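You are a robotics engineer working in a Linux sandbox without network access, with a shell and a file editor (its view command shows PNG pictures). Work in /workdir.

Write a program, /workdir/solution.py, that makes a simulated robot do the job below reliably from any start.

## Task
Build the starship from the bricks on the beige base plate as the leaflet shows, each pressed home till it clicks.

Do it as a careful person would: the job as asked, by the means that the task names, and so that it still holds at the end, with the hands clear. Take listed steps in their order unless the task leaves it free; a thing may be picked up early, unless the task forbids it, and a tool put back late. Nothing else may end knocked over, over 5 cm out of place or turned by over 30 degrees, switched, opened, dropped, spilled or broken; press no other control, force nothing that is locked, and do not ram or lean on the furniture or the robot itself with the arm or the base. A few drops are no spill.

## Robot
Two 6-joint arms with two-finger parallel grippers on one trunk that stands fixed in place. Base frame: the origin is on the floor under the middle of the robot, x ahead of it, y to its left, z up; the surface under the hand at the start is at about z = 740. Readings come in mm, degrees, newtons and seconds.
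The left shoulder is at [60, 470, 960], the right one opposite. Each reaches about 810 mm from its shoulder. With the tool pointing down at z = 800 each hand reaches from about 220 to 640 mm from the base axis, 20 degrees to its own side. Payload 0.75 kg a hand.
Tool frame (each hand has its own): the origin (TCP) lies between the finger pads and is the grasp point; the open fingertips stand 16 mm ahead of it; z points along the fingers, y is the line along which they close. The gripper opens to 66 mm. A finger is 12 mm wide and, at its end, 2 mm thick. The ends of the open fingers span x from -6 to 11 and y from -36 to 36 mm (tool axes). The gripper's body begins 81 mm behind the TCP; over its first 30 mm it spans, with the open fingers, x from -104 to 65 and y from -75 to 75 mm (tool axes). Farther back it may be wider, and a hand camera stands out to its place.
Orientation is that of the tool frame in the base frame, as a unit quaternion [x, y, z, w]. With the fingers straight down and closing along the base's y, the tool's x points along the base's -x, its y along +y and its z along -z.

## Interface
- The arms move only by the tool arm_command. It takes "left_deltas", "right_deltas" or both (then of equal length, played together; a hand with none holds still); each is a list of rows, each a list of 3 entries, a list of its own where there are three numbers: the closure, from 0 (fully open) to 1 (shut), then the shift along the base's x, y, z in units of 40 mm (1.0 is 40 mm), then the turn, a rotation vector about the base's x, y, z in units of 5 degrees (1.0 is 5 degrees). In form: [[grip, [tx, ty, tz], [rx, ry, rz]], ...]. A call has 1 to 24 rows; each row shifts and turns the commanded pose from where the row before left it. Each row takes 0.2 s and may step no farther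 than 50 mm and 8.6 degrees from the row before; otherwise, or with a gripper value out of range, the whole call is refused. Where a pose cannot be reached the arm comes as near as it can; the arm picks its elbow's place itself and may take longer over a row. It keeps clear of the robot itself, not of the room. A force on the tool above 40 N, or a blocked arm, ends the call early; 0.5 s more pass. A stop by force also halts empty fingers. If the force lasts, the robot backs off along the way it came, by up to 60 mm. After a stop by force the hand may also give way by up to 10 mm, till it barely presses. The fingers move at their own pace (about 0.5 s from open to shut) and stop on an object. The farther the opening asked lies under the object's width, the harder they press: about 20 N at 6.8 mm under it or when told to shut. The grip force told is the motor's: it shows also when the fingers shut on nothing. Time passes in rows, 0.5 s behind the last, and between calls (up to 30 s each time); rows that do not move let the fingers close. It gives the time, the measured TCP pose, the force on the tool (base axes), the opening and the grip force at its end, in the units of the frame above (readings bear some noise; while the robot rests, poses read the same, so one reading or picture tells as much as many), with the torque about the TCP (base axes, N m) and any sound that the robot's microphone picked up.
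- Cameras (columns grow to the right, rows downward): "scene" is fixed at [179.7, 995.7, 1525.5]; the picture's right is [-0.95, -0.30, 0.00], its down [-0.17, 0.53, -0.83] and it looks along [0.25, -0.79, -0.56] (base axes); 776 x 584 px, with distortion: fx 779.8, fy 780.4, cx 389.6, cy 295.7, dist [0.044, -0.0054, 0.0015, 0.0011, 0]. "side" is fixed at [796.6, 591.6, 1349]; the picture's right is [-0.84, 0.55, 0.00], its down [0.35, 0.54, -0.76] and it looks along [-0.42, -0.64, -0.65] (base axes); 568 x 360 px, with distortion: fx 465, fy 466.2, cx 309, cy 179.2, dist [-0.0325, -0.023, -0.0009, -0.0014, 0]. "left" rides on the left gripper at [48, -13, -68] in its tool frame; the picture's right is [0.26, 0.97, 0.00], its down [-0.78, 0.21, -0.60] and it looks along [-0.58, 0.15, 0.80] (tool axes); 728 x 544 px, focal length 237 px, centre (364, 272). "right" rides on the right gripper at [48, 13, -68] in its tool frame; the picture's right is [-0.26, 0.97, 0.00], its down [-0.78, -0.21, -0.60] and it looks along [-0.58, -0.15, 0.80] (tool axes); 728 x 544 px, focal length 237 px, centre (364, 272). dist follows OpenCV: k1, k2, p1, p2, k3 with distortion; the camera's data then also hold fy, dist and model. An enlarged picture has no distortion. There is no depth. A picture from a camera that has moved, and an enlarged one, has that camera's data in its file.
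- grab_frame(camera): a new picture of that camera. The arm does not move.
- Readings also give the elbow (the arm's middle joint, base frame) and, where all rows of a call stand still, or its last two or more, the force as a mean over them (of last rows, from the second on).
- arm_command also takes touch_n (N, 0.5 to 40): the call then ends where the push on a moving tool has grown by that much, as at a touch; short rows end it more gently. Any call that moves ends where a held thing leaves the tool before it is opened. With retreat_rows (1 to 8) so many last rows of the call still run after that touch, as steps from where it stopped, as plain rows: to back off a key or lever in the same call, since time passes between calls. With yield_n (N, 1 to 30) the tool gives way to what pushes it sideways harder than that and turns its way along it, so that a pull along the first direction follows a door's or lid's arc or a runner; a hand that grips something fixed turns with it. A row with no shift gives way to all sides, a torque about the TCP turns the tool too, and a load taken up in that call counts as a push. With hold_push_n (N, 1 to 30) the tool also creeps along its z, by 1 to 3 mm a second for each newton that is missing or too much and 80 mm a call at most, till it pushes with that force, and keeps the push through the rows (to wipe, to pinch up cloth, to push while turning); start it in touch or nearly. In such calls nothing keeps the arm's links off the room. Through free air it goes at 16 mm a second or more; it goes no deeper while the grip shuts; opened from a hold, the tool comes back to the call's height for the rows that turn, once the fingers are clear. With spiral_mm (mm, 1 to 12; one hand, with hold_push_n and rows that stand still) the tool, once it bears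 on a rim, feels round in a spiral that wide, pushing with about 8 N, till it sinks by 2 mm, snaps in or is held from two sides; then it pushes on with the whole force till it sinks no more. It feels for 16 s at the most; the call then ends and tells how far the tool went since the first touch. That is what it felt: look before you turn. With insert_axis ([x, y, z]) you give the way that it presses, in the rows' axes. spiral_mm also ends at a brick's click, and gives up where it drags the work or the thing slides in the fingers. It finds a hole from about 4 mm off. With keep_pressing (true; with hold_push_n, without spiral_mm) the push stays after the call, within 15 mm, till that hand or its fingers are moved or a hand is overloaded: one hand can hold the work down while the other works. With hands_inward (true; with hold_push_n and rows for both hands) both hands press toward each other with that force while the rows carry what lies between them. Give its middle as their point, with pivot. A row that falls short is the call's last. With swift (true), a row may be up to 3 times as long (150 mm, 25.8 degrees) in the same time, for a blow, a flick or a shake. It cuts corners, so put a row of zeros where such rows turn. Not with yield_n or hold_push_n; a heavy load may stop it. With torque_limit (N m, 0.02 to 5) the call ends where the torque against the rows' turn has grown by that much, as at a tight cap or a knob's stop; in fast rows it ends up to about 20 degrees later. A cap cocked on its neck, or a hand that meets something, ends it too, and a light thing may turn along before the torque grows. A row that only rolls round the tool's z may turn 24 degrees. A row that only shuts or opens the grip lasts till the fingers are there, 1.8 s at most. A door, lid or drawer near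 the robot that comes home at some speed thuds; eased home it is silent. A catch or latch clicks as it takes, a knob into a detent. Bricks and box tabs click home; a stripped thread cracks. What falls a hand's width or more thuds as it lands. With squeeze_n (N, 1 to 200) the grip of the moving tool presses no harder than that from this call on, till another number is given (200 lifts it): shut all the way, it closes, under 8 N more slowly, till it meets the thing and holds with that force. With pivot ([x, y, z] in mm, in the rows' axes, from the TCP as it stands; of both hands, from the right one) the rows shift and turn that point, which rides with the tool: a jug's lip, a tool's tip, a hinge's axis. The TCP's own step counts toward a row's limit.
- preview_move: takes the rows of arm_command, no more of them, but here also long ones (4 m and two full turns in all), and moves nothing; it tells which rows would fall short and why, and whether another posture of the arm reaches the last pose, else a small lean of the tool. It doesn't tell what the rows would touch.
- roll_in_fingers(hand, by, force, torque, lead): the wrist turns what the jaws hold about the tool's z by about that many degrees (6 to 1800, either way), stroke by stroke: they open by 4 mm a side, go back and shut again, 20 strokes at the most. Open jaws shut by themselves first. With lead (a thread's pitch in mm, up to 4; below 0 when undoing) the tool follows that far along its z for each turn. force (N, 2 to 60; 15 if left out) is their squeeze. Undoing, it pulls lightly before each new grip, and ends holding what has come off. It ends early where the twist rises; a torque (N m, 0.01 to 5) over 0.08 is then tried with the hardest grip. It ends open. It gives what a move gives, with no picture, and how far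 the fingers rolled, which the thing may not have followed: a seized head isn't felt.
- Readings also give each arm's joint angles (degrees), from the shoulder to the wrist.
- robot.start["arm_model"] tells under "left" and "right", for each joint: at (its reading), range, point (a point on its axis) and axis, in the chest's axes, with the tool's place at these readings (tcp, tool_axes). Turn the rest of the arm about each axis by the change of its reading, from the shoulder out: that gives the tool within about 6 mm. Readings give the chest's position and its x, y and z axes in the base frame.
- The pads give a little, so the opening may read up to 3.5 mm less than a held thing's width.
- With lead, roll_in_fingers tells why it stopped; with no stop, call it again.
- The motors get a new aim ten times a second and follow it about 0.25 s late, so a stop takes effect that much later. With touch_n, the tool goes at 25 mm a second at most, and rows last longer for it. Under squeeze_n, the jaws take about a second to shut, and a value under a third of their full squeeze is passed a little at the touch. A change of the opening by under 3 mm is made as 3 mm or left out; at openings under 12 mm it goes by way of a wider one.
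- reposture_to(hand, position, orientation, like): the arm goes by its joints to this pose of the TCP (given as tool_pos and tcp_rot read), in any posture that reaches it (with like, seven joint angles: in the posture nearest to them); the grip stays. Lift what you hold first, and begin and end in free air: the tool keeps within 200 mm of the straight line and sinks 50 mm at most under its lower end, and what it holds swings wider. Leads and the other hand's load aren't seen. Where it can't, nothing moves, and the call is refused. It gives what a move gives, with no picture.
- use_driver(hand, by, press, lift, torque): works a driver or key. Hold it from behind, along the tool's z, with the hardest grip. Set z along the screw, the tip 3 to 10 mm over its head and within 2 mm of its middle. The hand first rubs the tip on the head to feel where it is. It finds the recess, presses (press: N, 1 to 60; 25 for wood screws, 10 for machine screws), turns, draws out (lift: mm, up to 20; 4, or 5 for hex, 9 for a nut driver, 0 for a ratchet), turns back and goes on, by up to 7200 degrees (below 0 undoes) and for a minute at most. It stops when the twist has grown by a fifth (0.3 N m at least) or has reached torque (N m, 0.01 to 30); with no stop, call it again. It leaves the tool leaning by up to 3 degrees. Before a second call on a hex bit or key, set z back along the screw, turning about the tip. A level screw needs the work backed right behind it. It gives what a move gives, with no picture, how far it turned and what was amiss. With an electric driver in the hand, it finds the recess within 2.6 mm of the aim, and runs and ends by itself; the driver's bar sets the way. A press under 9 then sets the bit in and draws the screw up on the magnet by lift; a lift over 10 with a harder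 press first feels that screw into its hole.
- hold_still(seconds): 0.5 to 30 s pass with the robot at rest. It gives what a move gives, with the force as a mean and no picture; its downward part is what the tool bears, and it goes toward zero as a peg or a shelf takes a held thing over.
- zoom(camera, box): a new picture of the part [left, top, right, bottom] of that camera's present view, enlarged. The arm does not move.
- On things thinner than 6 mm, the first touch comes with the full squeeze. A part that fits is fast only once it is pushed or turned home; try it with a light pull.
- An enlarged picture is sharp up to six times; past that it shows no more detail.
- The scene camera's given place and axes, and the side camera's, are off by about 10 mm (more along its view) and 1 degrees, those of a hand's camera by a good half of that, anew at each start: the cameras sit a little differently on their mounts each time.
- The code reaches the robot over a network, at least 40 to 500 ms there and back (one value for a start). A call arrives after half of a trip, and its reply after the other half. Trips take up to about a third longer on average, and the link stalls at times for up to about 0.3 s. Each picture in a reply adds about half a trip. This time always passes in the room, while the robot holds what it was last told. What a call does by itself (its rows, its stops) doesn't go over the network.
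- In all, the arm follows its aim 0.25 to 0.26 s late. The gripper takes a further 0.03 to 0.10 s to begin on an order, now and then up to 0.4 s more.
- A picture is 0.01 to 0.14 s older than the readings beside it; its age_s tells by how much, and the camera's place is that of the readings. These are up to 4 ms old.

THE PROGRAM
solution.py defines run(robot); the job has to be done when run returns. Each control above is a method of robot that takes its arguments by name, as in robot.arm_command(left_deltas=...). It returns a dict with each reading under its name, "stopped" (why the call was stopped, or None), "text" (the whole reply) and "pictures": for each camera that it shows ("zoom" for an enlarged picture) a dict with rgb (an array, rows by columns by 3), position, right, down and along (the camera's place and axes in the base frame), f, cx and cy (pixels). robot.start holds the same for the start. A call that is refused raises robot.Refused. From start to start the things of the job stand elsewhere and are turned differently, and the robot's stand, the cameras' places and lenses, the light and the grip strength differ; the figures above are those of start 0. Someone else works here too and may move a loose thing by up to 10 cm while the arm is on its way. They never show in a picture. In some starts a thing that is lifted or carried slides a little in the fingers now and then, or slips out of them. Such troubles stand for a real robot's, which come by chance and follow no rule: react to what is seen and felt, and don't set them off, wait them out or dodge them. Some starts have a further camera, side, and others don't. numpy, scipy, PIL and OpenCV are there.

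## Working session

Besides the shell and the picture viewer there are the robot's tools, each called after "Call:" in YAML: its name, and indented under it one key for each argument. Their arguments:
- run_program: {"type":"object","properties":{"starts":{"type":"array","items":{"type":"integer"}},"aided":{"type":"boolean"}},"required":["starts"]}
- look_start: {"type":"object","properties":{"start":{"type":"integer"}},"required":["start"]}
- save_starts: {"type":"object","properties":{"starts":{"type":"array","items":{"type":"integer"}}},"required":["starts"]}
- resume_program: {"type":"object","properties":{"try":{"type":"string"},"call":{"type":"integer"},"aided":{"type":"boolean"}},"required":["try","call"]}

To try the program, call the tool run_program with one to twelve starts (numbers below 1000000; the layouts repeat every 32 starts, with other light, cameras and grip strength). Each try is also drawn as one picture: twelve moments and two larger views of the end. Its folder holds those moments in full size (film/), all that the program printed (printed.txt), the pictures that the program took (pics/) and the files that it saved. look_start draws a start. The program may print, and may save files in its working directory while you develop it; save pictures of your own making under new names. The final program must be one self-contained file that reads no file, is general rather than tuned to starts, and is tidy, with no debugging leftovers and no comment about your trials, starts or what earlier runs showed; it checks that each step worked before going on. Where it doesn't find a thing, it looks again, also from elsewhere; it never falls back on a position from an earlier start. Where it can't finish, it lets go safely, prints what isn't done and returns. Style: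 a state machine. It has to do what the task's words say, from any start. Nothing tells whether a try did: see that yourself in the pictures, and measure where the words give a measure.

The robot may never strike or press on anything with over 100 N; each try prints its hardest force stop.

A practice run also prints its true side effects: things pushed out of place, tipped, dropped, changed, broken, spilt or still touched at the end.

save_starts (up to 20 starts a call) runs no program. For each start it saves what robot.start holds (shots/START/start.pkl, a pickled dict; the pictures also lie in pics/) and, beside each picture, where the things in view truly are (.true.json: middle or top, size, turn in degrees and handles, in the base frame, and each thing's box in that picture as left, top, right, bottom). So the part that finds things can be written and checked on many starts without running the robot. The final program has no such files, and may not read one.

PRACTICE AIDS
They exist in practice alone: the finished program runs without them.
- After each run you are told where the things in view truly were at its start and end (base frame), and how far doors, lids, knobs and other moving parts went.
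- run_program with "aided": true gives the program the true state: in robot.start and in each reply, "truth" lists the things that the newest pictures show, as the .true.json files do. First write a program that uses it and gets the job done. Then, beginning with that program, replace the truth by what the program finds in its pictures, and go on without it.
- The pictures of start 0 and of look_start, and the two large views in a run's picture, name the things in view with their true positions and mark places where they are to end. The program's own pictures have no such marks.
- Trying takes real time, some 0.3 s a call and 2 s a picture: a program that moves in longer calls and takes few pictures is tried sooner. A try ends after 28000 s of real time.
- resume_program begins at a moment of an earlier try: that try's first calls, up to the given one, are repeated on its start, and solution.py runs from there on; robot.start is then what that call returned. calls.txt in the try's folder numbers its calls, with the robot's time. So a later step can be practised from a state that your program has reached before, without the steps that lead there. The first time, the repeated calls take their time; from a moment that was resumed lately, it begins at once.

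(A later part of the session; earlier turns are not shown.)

Call:
run_program:
  starts: [133,134,142,147,152,158,159,135,176,177,130,141]
  aided: true

```text
start 133: the program ran to its end; ended at 2429 s after 1276 calls; force stops 0; side effects: none; picture: runs/039_start133/film.png
truly, at the start (base frame, mm): beige base plate middle [518.0, -42.0, 751.0], turned -110.0 degrees; dark grey two-by-four brick middle [380.0, 7.0, 755.0], turned -84.0 degrees; dark grey two-by-four brick middle [339.0, 26.0, 755.0], turned 103.0 degrees; white two-by-three sloped brick middle [296.0, -342.0, 746.0], turned -133.0 degrees; white two-by-four brick middle [303.0, -32.0, 746.0], turned -41.0 degrees; white two-by-four brick middle [298.0, -155.0, 746.0], turned -83.0 degrees; red two-by-two sloped brick middle [429.0, 124.0, 755.0], turned -92.0 degrees; red two-by-two sloped brick middle [324.0, -81.0, 746.0], turned 9.0 degrees; grey two-by-six brick middle [450.0, -240.0, 755.0], turned -52.0 degrees; grey two-by-six brick middle [483.0, 120.0, 755.0], turned 87.0 degrees; black two-by-two brick middle [427.0, 172.0, 755.0], turned -90.0 degrees; white two-by-three brick middle [284.0, -228.0, 746.0], turned -43.0 degrees; white two-by-two sloped brick middle [398.0, 92.0, 755.0], turned -5.0 degrees; black round brick middle [553.0, -294.0, 755.0], turned 113.0 degrees; black round brick middle [480.0, 188.0, 755.0], turned 95.0 degrees; red two-by-four brick middle [303.0, 183.0, 746.0], turned -23.0 degrees
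truly, at the end (base frame, mm): beige base plate middle [512.0, -58.0, 751.0], turned -109.0 degrees; dark grey two-by-four brick middle [504.0, -81.0, 758.0], turned -109.0 degrees; dark grey two-by-four brick middle [514.0, -51.0, 758.0], turned 71.0 degrees; white two-by-three sloped brick middle [505.0, -77.0, 787.0], turned 71.0 degrees; white two-by-four brick middle [542.0, -94.0, 758.0], turned -109.0 degrees; white two-by-four brick middle [466.0, -68.0, 758.0], turned -109.0 degrees; red two-by-two sloped brick middle [550.0, -71.0, 758.0], turned 71.0 degrees; red two-by-two sloped brick middle [474.0, -45.0, 758.0], turned 71.0 degrees; grey two-by-six brick middle [484.0, -65.0, 767.0], turned -19.0 degrees; grey two-by-six brick middle [529.0, -81.0, 767.0], turned -19.0 degrees; black two-by-two brick middle [501.0, -88.0, 767.0], turned -109.0 degrees; white two-by-three brick middle [513.0, -54.0, 767.0], turned -109.0 degrees; white two-by-two sloped brick middle [520.0, -36.0, 767.0], turned 71.0 degrees; black round brick middle [463.0, -75.0, 767.0], turned 161.0 degrees; black round brick middle [539.0, -102.0, 767.0], turned 161.0 degrees; red two-by-four brick middle [506.0, -73.0, 777.0], turned -109.0 degrees
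built 19 t=2428 real=4548 grasp=30 missed=0 set_down=10 dropped=1 lost=4 search=0 regrip=0 land=20 hook=52 level=20 press=19 lift_off=1 tug=0 tamp=12 stop=1

start 134: the program ran to its end; ended at 1737 s after 1162 calls; force stops 1, the hardest at 43 N; side effects: none; picture: runs/039_start134/film.png
truly, at the start (base frame, mm): beige base plate middle [462.0, -41.0, 751.0], turned -88.0 degrees; dark grey two-by-four brick middle [351.0, 30.0, 755.0], turned 168.0 degrees; dark grey two-by-four brick middle [304.0, -25.0, 746.0], turned 137.0 degrees; white two-by-three sloped brick middle [282.0, -96.0, 746.0], turned -95.0 degrees; white two-by-four brick middle [429.0, -128.0, 755.0], turned 148.0 degrees; white two-by-four brick middle [577.0, -314.0, 755.0], turned 68.0 degrees; red two-by-two sloped brick middle [429.0, 124.0, 755.0], turned -92.0 degrees; red two-by-two sloped brick middle [569.0, -98.0, 755.0], turned 144.0 degrees; grey two-by-six brick middle [500.0, -217.0, 755.0], turned 46.0 degrees; grey two-by-six brick middle [488.0, 145.0, 755.0], turned 2.0 degrees; black two-by-two brick middle [427.0, 171.0, 755.0], turned -90.0 degrees; white two-by-three brick middle [425.0, -338.0, 755.0], turned -131.0 degrees; white two-by-two sloped brick middle [297.0, 237.0, 746.0], turned -52.0 degrees; black round brick middle [446.0, -421.0, 746.0], turned 35.0 degrees; black round brick middle [480.0, 188.0, 755.0], turned 95.0 degrees; red two-by-four brick middle [515.0, 318.0, 746.0], turned -69.0 degrees
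truly, at the end (base frame, mm): beige base plate middle [471.0, -35.0, 751.0], turned -89.0 degrees; dark grey two-by-four brick middle [479.0, -35.0, 758.0], turned -179.0 degrees; dark grey two-by-four brick middle [447.0, -36.0, 758.0], turned 0.0 degrees; white two-by-three sloped brick middle [507.0, -35.0, 758.0], turned 1.0 degrees; white two-by-four brick middle [447.0, 4.0, 758.0], turned -179.0 degrees; white two-by-four brick middle [448.0, -76.0, 758.0], turned 0.0 degrees; red two-by-two sloped brick middle [471.0, 5.0, 758.0], turned 1.0 degrees; red two-by-two sloped brick middle [455.0, 4.0, 777.0], turned 0.0 degrees; grey two-by-six brick middle [456.0, -59.0, 767.0], turned 91.0 degrees; grey two-by-six brick middle [455.0, -11.0, 767.0], turned -90.0 degrees; black two-by-two brick middle [439.0, -36.0, 767.0], turned -179.0 degrees; white two-by-three brick middle [475.0, -35.0, 767.0], turned -180.0 degrees; white two-by-two sloped brick middle [495.0, -35.0, 767.0], turned 0.0 degrees; black round brick middle [440.0, -76.0, 767.0], turned 0.0 degrees; black round brick middle [439.0, 4.0, 767.0], turned 91.0 degrees; red two-by-four brick middle [455.0, -35.0, 777.0], turned -180.0 degrees
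built 19 t=1737 real=3689 grasp=27 missed=0 set_down=8 dropped=0 lost=1 search=0 regrip=0 land=19 hook=50 level=19 press=19 lift_off=0 tug=0 tamp=13 stop=1

start 142: the program ran to its end; ended at 1762 s after 1278 calls; force stops 0; side effects: none; picture: runs/039_start142/film.png
truly, at the start (base frame, mm): beige base plate middle [462.0, 59.0, 751.0], turned -88.0 degrees; dark grey two-by-four brick middle [308.0, -229.0, 746.0], turned -60.0 degrees; dark grey two-by-four brick middle [376.0, 183.0, 755.0], turned 37.0 degrees; white two-by-three sloped brick middle [516.0, -48.0, 755.0], turned 57.0 degrees; white two-by-four brick middle [419.0, -64.0, 755.0], turned -178.0 degrees; white two-by-four brick middle [381.0, -323.0, 746.0], turned 131.0 degrees; red two-by-two sloped brick middle [420.0, 244.0, 755.0], turned -168.0 degrees; red two-by-two sloped brick middle [604.0, 52.0, 755.0], turned 173.0 degrees; grey two-by-six brick middle [560.0, -244.0, 755.0], turned -154.0 degrees; grey two-by-six brick middle [483.0, 220.0, 755.0], turned 87.0 degrees; black two-by-two brick middle [447.0, 289.0, 755.0], turned -172.0 degrees; white two-by-three brick middle [557.0, -143.0, 755.0], turned 73.0 degrees; white two-by-two sloped brick middle [621.0, 199.0, 746.0], turned -4.0 degrees; black round brick middle [539.0, -310.0, 746.0], turned -171.0 degrees; black round brick middle [480.0, 288.0, 755.0], turned 95.0 degrees; red two-by-four brick middle [540.0, 164.0, 755.0], turned -61.0 degrees
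truly, at the end (base frame, mm): beige base plate middle [477.0, 47.0, 751.0], turned -90.0 degrees; dark grey two-by-four brick middle [477.0, 39.0, 758.0], turned -90.0 degrees; dark grey two-by-four brick middle [477.0, 71.0, 758.0], turned -90.0 degrees; white two-by-three sloped brick middle [477.0, 67.0, 787.0], turned -90.0 degrees; white two-by-four brick middle [437.0, 71.0, 758.0], turned -90.0 degrees; white two-by-four brick middle [517.0, 71.0, 758.0], turned -90.0 degrees; red two-by-two sloped brick middle [517.0, 47.0, 758.0], turned -90.0 degrees; red two-by-two sloped brick middle [517.0, 63.0, 777.0], turned -90.0 degrees; grey two-by-six brick middle [501.0, 63.0, 767.0], turned 0.0 degrees; grey two-by-six brick middle [453.0, 63.0, 767.0], turned -180.0 degrees; black two-by-two brick middle [477.0, 79.0, 767.0], turned 90.0 degrees; white two-by-three brick middle [477.0, 43.0, 767.0], turned 90.0 degrees; white two-by-two sloped brick middle [477.0, 23.0, 768.0], turned -90.0 degrees; black round brick middle [517.0, 79.0, 767.0], turned -180.0 degrees; black round brick middle [437.0, 79.0, 767.0], turned 0.0 degrees; red two-by-four brick middle [477.0, 63.0, 777.0], turned -90.0 degrees
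built 19 t=1761 real=3891 grasp=30 missed=0 set_down=11 dropped=0 lost=1 search=0 regrip=0 land=23 hook=70 level=21 press=19 lift_off=4 tug=0 tamp=12 stop=0

start 147: the program ran to its end; ended at 1994 s after 1093 calls; force stops 0; side effects: none; picture: runs/039_start147/film.png
truly, at the start (base frame, mm): beige base plate middle [454.0, -1.0, 751.0], turned 74.0 degrees; dark grey two-by-four brick middle [523.0, -166.0, 755.0], turned 120.0 degrees; dark grey two-by-four brick middle [568.0, -47.0, 755.0], turned -95.0 degrees; white two-by-three sloped brick middle [475.0, -166.0, 755.0], turned 97.0 degrees; white two-by-four brick middle [379.0, -306.0, 755.0], turned -55.0 degrees; white two-by-four brick middle [443.0, -402.0, 746.0], turned -108.0 degrees; red two-by-two sloped brick middle [451.0, 97.0, 755.0], turned 16.0 degrees; red two-by-two sloped brick middle [291.0, -213.0, 746.0], turned -24.0 degrees; grey two-by-six brick middle [298.0, -359.0, 746.0], turned -132.0 degrees; grey two-by-six brick middle [483.0, 120.0, 755.0], turned 87.0 degrees; black two-by-two brick middle [444.0, 142.0, 755.0], turned 74.0 degrees; white two-by-three brick middle [535.0, -259.0, 755.0], turned -21.0 degrees; white two-by-two sloped brick middle [293.0, 129.0, 746.0], turned 26.0 degrees; black round brick middle [317.0, -174.0, 746.0], turned -170.0 degrees; black round brick middle [465.0, 179.0, 755.0], turned 138.0 degrees; red two-by-four brick middle [565.0, 292.0, 751.0], turned 121.0 degrees
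truly, at the end (base frame, mm): beige base plate middle [444.0, -21.0, 751.0], turned 75.0 degrees; dark grey two-by-four brick middle [437.0, -44.0, 758.0], turned 75.0 degrees; dark grey two-by-four brick middle [446.0, -13.0, 758.0], turned -105.0 degrees; white two-by-three sloped brick middle [453.0, 14.0, 758.0], turned 75.0 degrees; white two-by-four brick middle [476.0, -55.0, 758.0], turned 75.0 degrees; white two-by-four brick middle [399.0, -34.0, 758.0], turned -105.0 degrees; red two-by-two sloped brick middle [478.0, -47.0, 777.0], turned 75.0 degrees; red two-by-two sloped brick middle [405.0, -11.0, 758.0], turned 75.0 degrees; grey two-by-six brick middle [416.0, -30.0, 767.0], turned 165.0 degrees; grey two-by-six brick middle [463.0, -43.0, 767.0], turned -15.0 degrees; black two-by-two brick middle [435.0, -52.0, 767.0], turned 75.0 degrees; white two-by-three brick middle [445.0, -17.0, 767.0], turned 75.0 degrees; white two-by-two sloped brick middle [450.0, 2.0, 767.0], turned 75.0 degrees; black round brick middle [397.0, -42.0, 767.0], turned -105.0 degrees; black round brick middle [474.0, -62.0, 767.0], turned 165.0 degrees; red two-by-four brick middle [439.0, -37.0, 777.0], turned 75.0 degrees
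built 19 t=1993 real=4893 grasp=27 missed=0 set_down=8 dropped=0 lost=0 search=0 regrip=0 land=20 hook=43 level=20 press=20 lift_off=1 tug=0 tamp=10 stop=0

start 152: the program ran to its end; ended at 2037 s after 1226 calls; force stops 0; side effects: none; picture: runs/039_start152/film.png
truly, at the start (base frame, mm): beige base plate middle [518.0, -70.0, 751.0], turned -44.0 degrees; dark grey two-by-four brick middle [298.0, -314.0, 746.0], turned 41.0 degrees; dark grey two-by-four brick middle [605.0, -218.0, 755.0], turned 66.0 degrees; white two-by-three sloped brick middle [593.0, -277.0, 755.0], turned 100.0 degrees; white two-by-four brick middle [377.0, -264.0, 755.0], turned -124.0 degrees; white two-by-four brick middle [398.0, -180.0, 755.0], turned -83.0 degrees; red two-by-two sloped brick middle [449.0, 99.0, 755.0], turned -38.0 degrees; red two-by-two sloped brick middle [557.0, -299.0, 755.0], turned -175.0 degrees; grey two-by-six brick middle [372.0, -456.0, 746.0], turned 0.0 degrees; grey two-by-six brick middle [483.0, 70.0, 755.0], turned 87.0 degrees; black two-by-two brick middle [415.0, 143.0, 755.0], turned 79.0 degrees; white two-by-three brick middle [437.0, -302.0, 755.0], turned -3.0 degrees; white two-by-two sloped brick middle [534.0, 120.0, 755.0], turned 154.0 degrees; black round brick middle [300.0, -139.0, 746.0], turned 1.0 degrees; black round brick middle [480.0, 138.0, 755.0], turned 95.0 degrees; red two-by-four brick middle [359.0, 112.0, 755.0], turned -101.0 degrees
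truly, at the end (base frame, mm): beige base plate middle [511.0, -90.0, 751.0], turned -45.0 degrees; dark grey two-by-four brick middle [517.0, -84.0, 758.0], turned 44.0 degrees; dark grey two-by-four brick middle [494.0, -106.0, 758.0], turned 45.0 degrees; white two-by-three sloped brick middle [537.0, -64.0, 758.0], turned 45.0 degrees; white two-by-four brick middle [466.0, -78.0, 758.0], turned -135.0 degrees; white two-by-four brick middle [522.0, -135.0, 758.0], turned -136.0 degrees; red two-by-two sloped brick middle [472.0, -72.0, 777.0], turned 45.0 degrees; red two-by-two sloped brick middle [539.0, -118.0, 758.0], turned 45.0 degrees; grey two-by-six brick middle [483.0, -84.0, 767.0], turned -45.0 degrees; grey two-by-six brick middle [517.0, -118.0, 767.0], turned -45.0 degrees; black two-by-two brick middle [488.0, -112.0, 767.0], turned 45.0 degrees; white two-by-three brick middle [514.0, -87.0, 767.0], turned 44.0 degrees; white two-by-two sloped brick middle [528.0, -73.0, 767.0], turned 44.0 degrees; black round brick middle [516.0, -140.0, 767.0], turned -46.0 degrees; black round brick middle [460.0, -83.0, 768.0], turned 135.0 degrees; red two-by-four brick middle [500.0, -101.0, 777.0], turned -135.0 degrees
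built 19 t=2037 real=4666 grasp=31 missed=0 set_down=12 dropped=0 lost=0 search=0 regrip=0 land=20 hook=49 level=20 press=19 lift_off=2 tug=1 tamp=12 stop=0

start 158: the program ran to its end; ended at 1820 s after 1343 calls; force stops 2, the hardest at 50 N; side effects: none; picture: runs/039_start158/film.png
truly, at the start (base frame, mm): beige base plate middle [462.0, 9.0, 751.0], turned -88.0 degrees; dark grey two-by-four brick middle [581.0, 123.0, 755.0], turned -166.0 degrees; dark grey two-by-four brick middle [581.0, -247.0, 755.0], turned -156.0 degrees; white two-by-three sloped brick middle [366.0, -41.0, 755.0], turned 70.0 degrees; white two-by-four brick middle [290.0, 41.0, 746.0], turned 48.0 degrees; white two-by-four brick middle [296.0, -186.0, 746.0], turned 6.0 degrees; red two-by-two sloped brick middle [429.0, 174.0, 755.0], turned -92.0 degrees; red two-by-two sloped brick middle [400.0, -303.0, 755.0], turned 20.0 degrees; grey two-by-six brick middle [432.0, -395.0, 746.0], turned 85.0 degrees; grey two-by-six brick middle [490.0, 180.0, 755.0], turned -137.0 degrees; black two-by-two brick middle [427.0, 221.0, 755.0], turned -90.0 degrees; white two-by-three brick middle [290.0, -42.0, 746.0], turned 39.0 degrees; white two-by-two sloped brick middle [366.0, 106.0, 755.0], turned 112.0 degrees; black round brick middle [531.0, -343.0, 746.0], turned -176.0 degrees; black round brick middle [488.0, 227.0, 755.0], turned 20.0 degrees; red two-by-four brick middle [386.0, 399.0, 746.0], turned 158.0 degrees
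truly, at the end (base frame, mm): beige base plate middle [456.0, 27.0, 751.0], turned -90.0 degrees; dark grey two-by-four brick middle [456.0, 51.0, 758.0], turned 90.0 degrees; dark grey two-by-four brick middle [456.0, 19.0, 758.0], turned -90.0 degrees; white two-by-three sloped brick middle [456.0, -9.0, 758.0], turned -90.0 degrees; white two-by-four brick middle [416.0, 51.0, 758.0], turned 90.0 degrees; white two-by-four brick middle [496.0, 51.0, 758.0], turned 90.0 degrees; red two-by-two sloped brick middle [416.0, 27.0, 758.0], turned -90.0 degrees; red two-by-two sloped brick middle [496.0, 27.0, 758.0], turned -90.0 degrees; grey two-by-six brick middle [480.0, 43.0, 767.0], turned 180.0 degrees; grey two-by-six brick middle [432.0, 43.0, 767.0], turned 180.0 degrees; black two-by-two brick middle [456.0, 59.0, 767.0], turned -180.0 degrees; white two-by-three brick middle [456.0, 23.0, 767.0], turned 90.0 degrees; white two-by-two sloped brick middle [456.0, 3.0, 768.0], turned -90.0 degrees; black round brick middle [496.0, 59.0, 767.0], turned 180.0 degrees; black round brick middle [416.0, 59.0, 767.0], turned 0.0 degrees; red two-by-four brick middle [456.0, 43.0, 777.0], turned 90.0 degrees
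built 19 t=1820 real=4015 grasp=27 missed=0 set_down=8 dropped=0 lost=0 search=1 regrip=1 land=25 hook=81 level=19 press=19 lift_off=6 tug=0 tamp=17 stop=2

start 159: the program ran to its end; ended at 2229 s after 1487 calls; force stops 4, the hardest at 50 N; side effects: none; picture: runs/039_start159/film.png
truly, at the start (base frame, mm): beige base plate middle [473.0, -103.0, 751.0], turned 7.0 degrees; dark grey two-by-four brick middle [387.0, -275.0, 755.0], turned -177.0 degrees; dark grey two-by-four brick middle [524.0, -426.0, 755.0], turned 111.0 degrees; white two-by-three sloped brick middle [438.0, -363.0, 755.0], turned 157.0 degrees; white two-by-four brick middle [529.0, -280.0, 755.0], turned -16.0 degrees; white two-by-four brick middle [305.0, -470.0, 746.0], turned 61.0 degrees; red two-by-two sloped brick middle [429.0, 24.0, 755.0], turned -92.0 degrees; red two-by-two sloped brick middle [595.0, -311.0, 755.0], turned -170.0 degrees; grey two-by-six brick middle [299.0, -375.0, 746.0], turned 114.0 degrees; grey two-by-six brick middle [498.0, -3.0, 755.0], turned -44.0 degrees; black two-by-two brick middle [427.0, 71.0, 755.0], turned -90.0 degrees; white two-by-three brick middle [362.0, -178.0, 755.0], turned -9.0 degrees; white two-by-two sloped brick middle [329.0, 74.0, 749.0], turned 90.0 degrees; black round brick middle [470.0, -261.0, 755.0], turned 124.0 degrees; black round brick middle [469.0, 77.0, 755.0], turned 132.0 degrees; red two-by-four brick middle [578.0, -23.0, 755.0], turned 7.0 degrees
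truly, at the end (base frame, mm): beige base plate middle [474.0, -101.0, 751.0], turned 5.0 degrees; dark grey two-by-four brick middle [450.0, -103.0, 758.0], turned -175.0 degrees; dark grey two-by-four brick middle [482.0, -101.0, 758.0], turned -175.0 degrees; white two-by-three sloped brick middle [510.0, -98.0, 758.0], turned 5.0 degrees; white two-by-four brick middle [453.0, -143.0, 758.0], turned 5.0 degrees; white two-by-four brick middle [447.0, -64.0, 758.0], turned 5.0 degrees; red two-by-two sloped brick middle [461.0, -143.0, 777.0], turned 5.0 degrees; red two-by-two sloped brick middle [470.0, -62.0, 758.0], turned 5.0 degrees; grey two-by-six brick middle [460.0, -127.0, 767.0], turned -85.0 degrees; grey two-by-six brick middle [456.0, -79.0, 767.0], turned -85.0 degrees; black two-by-two brick middle [442.0, -104.0, 767.0], turned -85.0 degrees; white two-by-three brick middle [478.0, -101.0, 767.0], turned 5.0 degrees; white two-by-two sloped brick middle [498.0, -99.0, 768.0], turned 5.0 degrees; black round brick middle [445.0, -144.0, 767.0], turned 95.0 degrees; black round brick middle [439.0, -64.0, 767.0], turned 95.0 degrees; red two-by-four brick middle [458.0, -103.0, 777.0], turned 5.0 degrees
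built 19 t=2229 real=6244 grasp=28 missed=0 set_down=9 dropped=0 lost=0 search=1 regrip=0 land=26 hook=89 level=20 press=19 lift_off=7 tug=0 tamp=24 stop=4

start 135: the program ran to its end; ended at 2022 s after 1190 calls; force stops 0; side effects: none; picture: runs/039_start135/film.png
truly, at the start (base frame, mm): beige base plate middle [462.0, -40.0, 751.0], turned -88.0 degrees; dark grey two-by-four brick middle [293.0, 98.0, 746.0], turned -68.0 degrees; dark grey two-by-four brick middle [482.0, 48.0, 755.0], turned -172.0 degrees; white two-by-three sloped brick middle [523.0, -229.0, 755.0], turned -148.0 degrees; white two-by-four brick middle [586.0, -395.0, 746.0], turned 37.0 degrees; white two-by-four brick middle [350.0, -77.0, 755.0], turned -169.0 degrees; red two-by-two sloped brick middle [449.0, 121.0, 755.0], turned 10.0 degrees; red two-by-two sloped brick middle [377.0, -21.0, 755.0], turned -19.0 degrees; grey two-by-six brick middle [516.0, -426.0, 746.0], turned -175.0 degrees; grey two-by-six brick middle [483.0, 120.0, 755.0], turned 87.0 degrees; black two-by-two brick middle [415.0, 162.0, 755.0], turned -124.0 degrees; white two-by-three brick middle [346.0, -133.0, 755.0], turned 18.0 degrees; white two-by-two sloped brick middle [487.0, 356.0, 746.0], turned 112.0 degrees; black round brick middle [460.0, -281.0, 755.0], turned 156.0 degrees; black round brick middle [480.0, 188.0, 755.0], turned 95.0 degrees; red two-by-four brick middle [422.0, 352.0, 746.0], turned 6.0 degrees
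truly, at the end (base frame, mm): beige base plate middle [467.0, -23.0, 751.0], turned -93.0 degrees; dark grey two-by-four brick middle [443.0, -22.0, 758.0], turned 178.0 degrees; dark grey two-by-four brick middle [475.0, -24.0, 758.0], turned 177.0 degrees; white two-by-three sloped brick middle [503.0, -25.0, 758.0], turned -3.0 degrees; white two-by-four brick middle [442.0, -62.0, 758.0], turned -3.0 degrees; white two-by-four brick middle [445.0, 18.0, 758.0], turned 177.0 degrees; red two-by-two sloped brick middle [469.0, 17.0, 758.0], turned -2.0 degrees; red two-by-two sloped brick middle [466.0, -63.0, 758.0], turned -3.0 degrees; grey two-by-six brick middle [450.0, -47.0, 767.0], turned -93.0 degrees; grey two-by-six brick middle [453.0, 1.0, 767.0], turned 87.0 degrees; black two-by-two brick middle [435.0, -22.0, 767.0], turned 177.0 degrees; white two-by-three brick middle [471.0, -23.0, 767.0], turned -3.0 degrees; white two-by-two sloped brick middle [491.0, -24.0, 767.0], turned -3.0 degrees; black round brick middle [434.0, -62.0, 767.0], turned 87.0 degrees; black round brick middle [437.0, 18.0, 767.0], turned 87.0 degrees; red two-by-four brick middle [451.0, -23.0, 777.0], turned 178.0 degrees
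built 19 t=2022 real=4046 grasp=29 missed=1 set_down=9 dropped=0 lost=2 search=0 regrip=0 land=19 hook=59 level=19 press=19 lift_off=0 tug=0 tamp=12 stop=1

start 176: the program ran to its end; ended at 1878 s after 1185 calls; force stops 0; side effects: none; picture: runs/039_start176/film.png
truly, at the start (base frame, mm): beige base plate middle [488.0, -48.0, 751.0], turned -90.0 degrees; dark grey two-by-four brick middle [434.0, -273.0, 755.0], turned -148.0 degrees; dark grey two-by-four brick middle [443.0, -322.0, 755.0], turned 71.0 degrees; white two-by-three sloped brick middle [377.0, -298.0, 755.0], turned -21.0 degrees; white two-by-four brick middle [566.0, -239.0, 755.0], turned 158.0 degrees; white two-by-four brick middle [482.0, -143.0, 755.0], turned -71.0 degrees; red two-by-two sloped brick middle [442.0, 129.0, 755.0], turned -163.0 degrees; red two-by-two sloped brick middle [582.0, -72.0, 755.0], turned -102.0 degrees; grey two-by-six brick middle [399.0, 85.0, 755.0], turned -34.0 degrees; grey two-by-six brick middle [508.0, 98.0, 755.0], turned 67.0 degrees; black two-by-two brick middle [427.0, 171.0, 755.0], turned -90.0 degrees; white two-by-three brick middle [600.0, -189.0, 755.0], turned -121.0 degrees; white two-by-two sloped brick middle [370.0, 240.0, 755.0], turned -169.0 degrees; black round brick middle [316.0, -127.0, 746.0], turned -72.0 degrees; black round brick middle [480.0, 188.0, 755.0], turned 95.0 degrees; red two-by-four brick middle [304.0, -47.0, 746.0], turned -89.0 degrees
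truly, at the end (base frame, mm): beige base plate middle [471.0, -61.0, 751.0], turned -90.0 degrees; dark grey two-by-four brick middle [447.0, -61.0, 758.0], turned 180.0 degrees; dark grey two-by-four brick middle [479.0, -61.0, 758.0], turned 0.0 degrees; white two-by-three sloped brick middle [507.0, -62.0, 758.0], turned 0.0 degrees; white two-by-four brick middle [448.0, -21.0, 758.0], turned 180.0 degrees; white two-by-four brick middle [447.0, -101.0, 758.0], turned 180.0 degrees; red two-by-two sloped brick middle [472.0, -21.0, 758.0], turned 0.0 degrees; red two-by-two sloped brick middle [455.0, -101.0, 777.0], turned 0.0 degrees; grey two-by-six brick middle [455.0, -85.0, 767.0], turned -90.0 degrees; grey two-by-six brick middle [455.0, -37.0, 767.0], turned 90.0 degrees; black two-by-two brick middle [439.0, -61.0, 767.0], turned 180.0 degrees; white two-by-three brick middle [475.0, -61.0, 767.0], turned 180.0 degrees; white two-by-two sloped brick middle [495.0, -62.0, 767.0], turned 0.0 degrees; black round brick middle [439.0, -101.0, 767.0], turned -90.0 degrees; black round brick middle [440.0, -21.0, 767.0], turned 90.0 degrees; red two-by-four brick middle [455.0, -61.0, 777.0], turned 180.0 degrees
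built 19 t=1877 real=4609 grasp=28 missed=0 set_down=9 dropped=0 lost=0 search=0 regrip=0 land=21 hook=60 level=19 press=19 lift_off=3 tug=1 tamp=10 stop=0

start 177: the program ran to its end; ended at 2118 s after 1404 calls; force stops 3, the hardest at 44 N; side effects: none; picture: runs/039_start177/film.png
truly, at the start (base frame, mm): beige base plate middle [509.0, -96.0, 751.0], turned -138.0 degrees; dark grey two-by-four brick middle [621.0, -47.0, 755.0], turned 81.0 degrees; dark grey two-by-four brick middle [330.0, -179.0, 746.0], turned -97.0 degrees; white two-by-three sloped brick middle [576.0, -227.0, 755.0], turned -85.0 degrees; white two-by-four brick middle [435.0, -202.0, 755.0], turned 179.0 degrees; white two-by-four brick middle [485.0, -256.0, 755.0], turned 110.0 degrees; red two-by-two sloped brick middle [500.0, 52.0, 755.0], turned -95.0 degrees; red two-by-two sloped brick middle [386.0, -90.0, 746.0], turned 171.0 degrees; grey two-by-six brick middle [480.0, -441.0, 752.0], turned 88.0 degrees; grey two-by-six brick middle [554.0, 46.0, 755.0], turned 85.0 degrees; black two-by-two brick middle [501.0, 100.0, 755.0], turned -93.0 degrees; white two-by-three brick middle [549.0, -421.0, 755.0], turned -70.0 degrees; white two-by-two sloped brick middle [599.0, 71.0, 755.0], turned -152.0 degrees; black round brick middle [627.0, -215.0, 755.0], turned 145.0 degrees; black round brick middle [555.0, 114.0, 755.0], turned 92.0 degrees; red two-by-four brick middle [639.0, 25.0, 755.0], turned 35.0 degrees
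truly, at the end (base frame, mm): beige base plate middle [514.0, -93.0, 751.0], turned -133.0 degrees; dark grey two-by-four brick middle [519.0, -87.0, 758.0], turned 47.0 degrees; dark grey two-by-four brick middle [497.0, -111.0, 758.0], turned -133.0 degrees; white two-by-three sloped brick middle [500.0, -108.0, 787.0], turned 47.0 degrees; white two-by-four brick middle [468.0, -83.0, 758.0], turned -133.0 degrees; white two-by-four brick middle [527.0, -138.0, 758.0], turned 47.0 degrees; red two-by-two sloped brick middle [474.0, -78.0, 777.0], turned 47.0 degrees; red two-by-two sloped brick middle [485.0, -66.0, 758.0], turned 47.0 degrees; grey two-by-six brick middle [485.0, -89.0, 767.0], turned 137.0 degrees; grey two-by-six brick middle [520.0, -121.0, 767.0], turned -43.0 degrees; black two-by-two brick middle [492.0, -117.0, 767.0], turned -133.0 degrees; white two-by-three brick middle [517.0, -90.0, 767.0], turned 47.0 degrees; white two-by-two sloped brick middle [530.0, -76.0, 767.0], turned 47.0 degrees; black round brick middle [521.0, -144.0, 767.0], turned 137.0 degrees; black round brick middle [463.0, -89.0, 767.0], turned 47.0 degrees; red two-by-four brick middle [503.0, -105.0, 777.0], turned 47.0 degrees
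built 19 t=2118 real=4792 grasp=30 missed=0 set_down=11 dropped=0 lost=1 search=0 regrip=0 land=22 hook=59 level=22 press=19 lift_off=3 tug=0 tamp=24 stop=3

start 130: the program ran to its end; ended at 1762 s after 1287 calls; force stops 2, the hardest at 43 N; side effects: none; picture: runs/039_start130/film.png
truly, at the start (base frame, mm): beige base plate middle [504.0, 32.0, 751.0], turned -106.0 degrees; dark grey two-by-four brick middle [665.0, 140.0, 752.0], turned -56.0 degrees; dark grey two-by-four brick middle [636.0, -96.0, 755.0], turned 94.0 degrees; white two-by-three sloped brick middle [533.0, -259.0, 755.0], turned 84.0 degrees; white two-by-four brick middle [404.0, 54.0, 755.0], turned -3.0 degrees; white two-by-four brick middle [466.0, -93.0, 755.0], turned 81.0 degrees; red two-by-two sloped brick middle [494.0, 176.0, 755.0], turned 132.0 degrees; red two-by-two sloped brick middle [604.0, -20.0, 755.0], turned 100.0 degrees; grey two-by-six brick middle [437.0, -384.0, 746.0], turned 174.0 degrees; grey two-by-six brick middle [533.0, 170.0, 755.0], turned 87.0 degrees; black two-by-two brick middle [495.0, 237.0, 755.0], turned 155.0 degrees; white two-by-three brick middle [586.0, -253.0, 755.0], turned 160.0 degrees; white two-by-two sloped brick middle [562.0, 299.0, 755.0], turned 98.0 degrees; black round brick middle [598.0, -87.0, 755.0], turned -118.0 degrees; black round brick middle [530.0, 238.0, 755.0], turned 95.0 degrees; red two-by-four brick middle [345.0, 219.0, 746.0], turned 143.0 degrees
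truly, at the end (base frame, mm): beige base plate middle [487.0, 25.0, 751.0], turned -101.0 degrees; dark grey two-by-four brick middle [495.0, 24.0, 758.0], turned -11.0 degrees; dark grey two-by-four brick middle [463.0, 30.0, 758.0], turned 169.0 degrees; white two-by-three sloped brick middle [467.0, 29.0, 787.0], turned -11.0 degrees; white two-by-four brick middle [471.0, 69.0, 758.0], turned -11.0 degrees; white two-by-four brick middle [456.0, -9.0, 758.0], turned 169.0 degrees; red two-by-two sloped brick middle [495.0, 65.0, 758.0], turned -11.0 degrees; red two-by-two sloped brick middle [463.0, -11.0, 777.0], turned -11.0 degrees; grey two-by-six brick middle [467.0, 5.0, 767.0], turned -101.0 degrees; grey two-by-six brick middle [476.0, 52.0, 767.0], turned 79.0 degrees; black two-by-two brick middle [456.0, 32.0, 767.0], turned 169.0 degrees; white two-by-three brick middle [491.0, 25.0, 767.0], turned -11.0 degrees; white two-by-two sloped brick middle [510.0, 21.0, 767.0], turned -11.0 degrees; black round brick middle [448.0, -8.0, 767.0], turned -101.0 degrees; black round brick middle [463.0, 71.0, 767.0], turned 79.0 degrees; red two-by-four brick middle [471.0, 29.0, 777.0], turned 169.0 degrees
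built 19 t=1761 real=3843 grasp=32 missed=0 set_down=13 dropped=0 lost=1 search=0 regrip=0 land=20 hook=60 level=19 press=19 lift_off=1 tug=0 tamp=13 stop=2

start 141: the program ran to its end; ended at 2492 s after 1497 calls; force stops 4, the hardest at 48 N; side effects: none; picture: runs/039_start141/film.png
truly, at the start (base frame, mm): beige base plate middle [467.0, -60.0, 751.0], turned -102.0 degrees; dark grey two-by-four brick middle [340.0, -38.0, 755.0], turned -11.0 degrees; dark grey two-by-four brick middle [636.0, 65.0, 746.0], turned 90.0 degrees; white two-by-three sloped brick middle [287.0, -265.0, 746.0], turned -47.0 degrees; white two-by-four brick middle [530.0, -251.0, 755.0], turned 87.0 degrees; white two-by-four brick middle [585.0, -178.0, 755.0], turned 82.0 degrees; red two-by-two sloped brick middle [429.0, 124.0, 755.0], turned -92.0 degrees; red two-by-two sloped brick middle [281.0, -216.0, 746.0], turned -19.0 degrees; grey two-by-six brick middle [303.0, -119.0, 746.0], turned -85.0 degrees; grey two-by-six brick middle [483.0, 120.0, 755.0], turned 87.0 degrees; black two-by-two brick middle [427.0, 171.0, 755.0], turned -90.0 degrees; white two-by-three brick middle [533.0, -307.0, 755.0], turned -31.0 degrees; white two-by-two sloped brick middle [517.0, 160.0, 755.0], turned -99.0 degrees; black round brick middle [324.0, -386.0, 746.0], turned -85.0 degrees; black round brick middle [480.0, 188.0, 755.0], turned 95.0 degrees; red two-by-four brick middle [554.0, 40.0, 755.0], turned -175.0 degrees
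truly, at the end (base frame, mm): beige base plate middle [471.0, -69.0, 751.0], turned -98.0 degrees; dark grey two-by-four brick middle [467.0, -93.0, 758.0], turned 82.0 degrees; dark grey two-by-four brick middle [472.0, -61.0, 758.0], turned -98.0 degrees; white two-by-three sloped brick middle [476.0, -34.0, 758.0], turned 82.0 degrees; white two-by-four brick middle [428.0, -88.0, 758.0], turned 82.0 degrees; white two-by-four brick middle [507.0, -99.0, 758.0], turned 82.0 degrees; red two-by-two sloped brick middle [429.0, -80.0, 777.0], turned 82.0 degrees; red two-by-two sloped brick middle [431.0, -64.0, 758.0], turned 82.0 degrees; grey two-by-six brick middle [492.0, -88.0, 767.0], turned 172.0 degrees; grey two-by-six brick middle [445.0, -82.0, 767.0], turned -8.0 degrees; black two-by-two brick middle [466.0, -101.0, 767.0], turned 172.0 degrees; white two-by-three brick middle [471.0, -65.0, 767.0], turned 82.0 degrees; white two-by-two sloped brick middle [474.0, -46.0, 767.0], turned 82.0 degrees; black round brick middle [427.0, -96.0, 767.0], turned -8.0 degrees; black round brick middle [506.0, -106.0, 767.0], turned 82.0 degrees; red two-by-four brick middle [468.0, -85.0, 777.0], turned 82.0 degrees
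built 19 t=2491 real=5658 grasp=36 missed=0 set_down=16 dropped=0 lost=1 search=0 regrip=0 land=20 hook=49 level=20 press=20 lift_off=0 tug=0 tamp=27 stop=4
```

```bash
cd /workdir; for d in runs/039_start*; do echo "$(basename $d): accepts $(grep -c '^\[[0-9]*\] ACCEPT' $d/log.txt) without click: $(grep 'ACCEPT' $d/log.txt | grep -c "'click': 0") pops: $(grep -c 'HEARD.*pop' $d/log.txt) clicks $(grep 'HEARD' $d/log.txt | grep -o click | wc -l) exc $(grep -c Traceback $d/log.txt)"; done; cat dev/last.py
```

```text
039_start130: accepts 19 without click: 0 pops: 0 clicks 19 exc 0
039_start133: accepts 19 without click: 0 pops: 1 clicks 20 exc 0
039_start134: accepts 19 without click: 0 pops: 0 clicks 19 exc 0
039_start135: accepts 19 without click: 0 pops: 0 clicks 19 exc 0
039_start141: accepts 19 without click: 1 pops: 1 clicks 18 exc 0
039_start142: accepts 19 without click: 0 pops: 0 clicks 19 exc 0
039_start147: accepts 19 without click: 0 pops: 0 clicks 19 exc 0
039_start152: accepts 19 without click: 0 pops: 0 clicks 19 exc 0
039_start158: accepts 19 without click: 1 pops: 1 clicks 19 exc 0
039_start159: accepts 19 without click: 0 pops: 1 clicks 19 exc 0
039_start176: accepts 19 without click: 0 pops: 0 clicks 19 exc 0
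039_start177: accepts 19 without click: 0 pops: 1 clicks 19 exc 0
"""last.py RUN : the last picture of each start"""
from env import *
import glob
ims=[];L=[]
for d in sorted(glob.glob('/workdir/runs/%s_start*'%sys.argv[1])):
    if len(sys.argv)>2 and d.split('start')[1] not in sys.argv[2:]: continue
    f=max(glob.glob(d+'/pics/*zoom.png'),key=lambda f:int(os.path.basename(f).split('_')[0]))
    im=cv2.imread(f); im=np.uint8(np.clip(255*(im/255.)**0.7,0,255)); ims.append(im); L.append(d.split('_')[-1])
mont(ims,'/tmp/v.png',3 if len(ims)<10 else 4,0.66 if len(ims)<10 else 0.55,L)
```

```bash
cd /workdir/dev; python3 last.py 039; ls ../runs/039_start133 ../runs/039_start133/film | head -40
```

```text
../runs/039_start133:
calls.txt
film
film.png
log.txt
moves.pkl
pics
pics.pkl
printed.txt
scene.pkl
snaps.pkl
solution.py

../runs/039_start133/film:
00_0s.png
01_52s.png
02_131s.png
03_218s.png
04_352s.png
05_544s.png
06_826s.png
07_1024s.png
08_1267s.png
09_1557s.png
10_2019s.png
11_2429s.png
```

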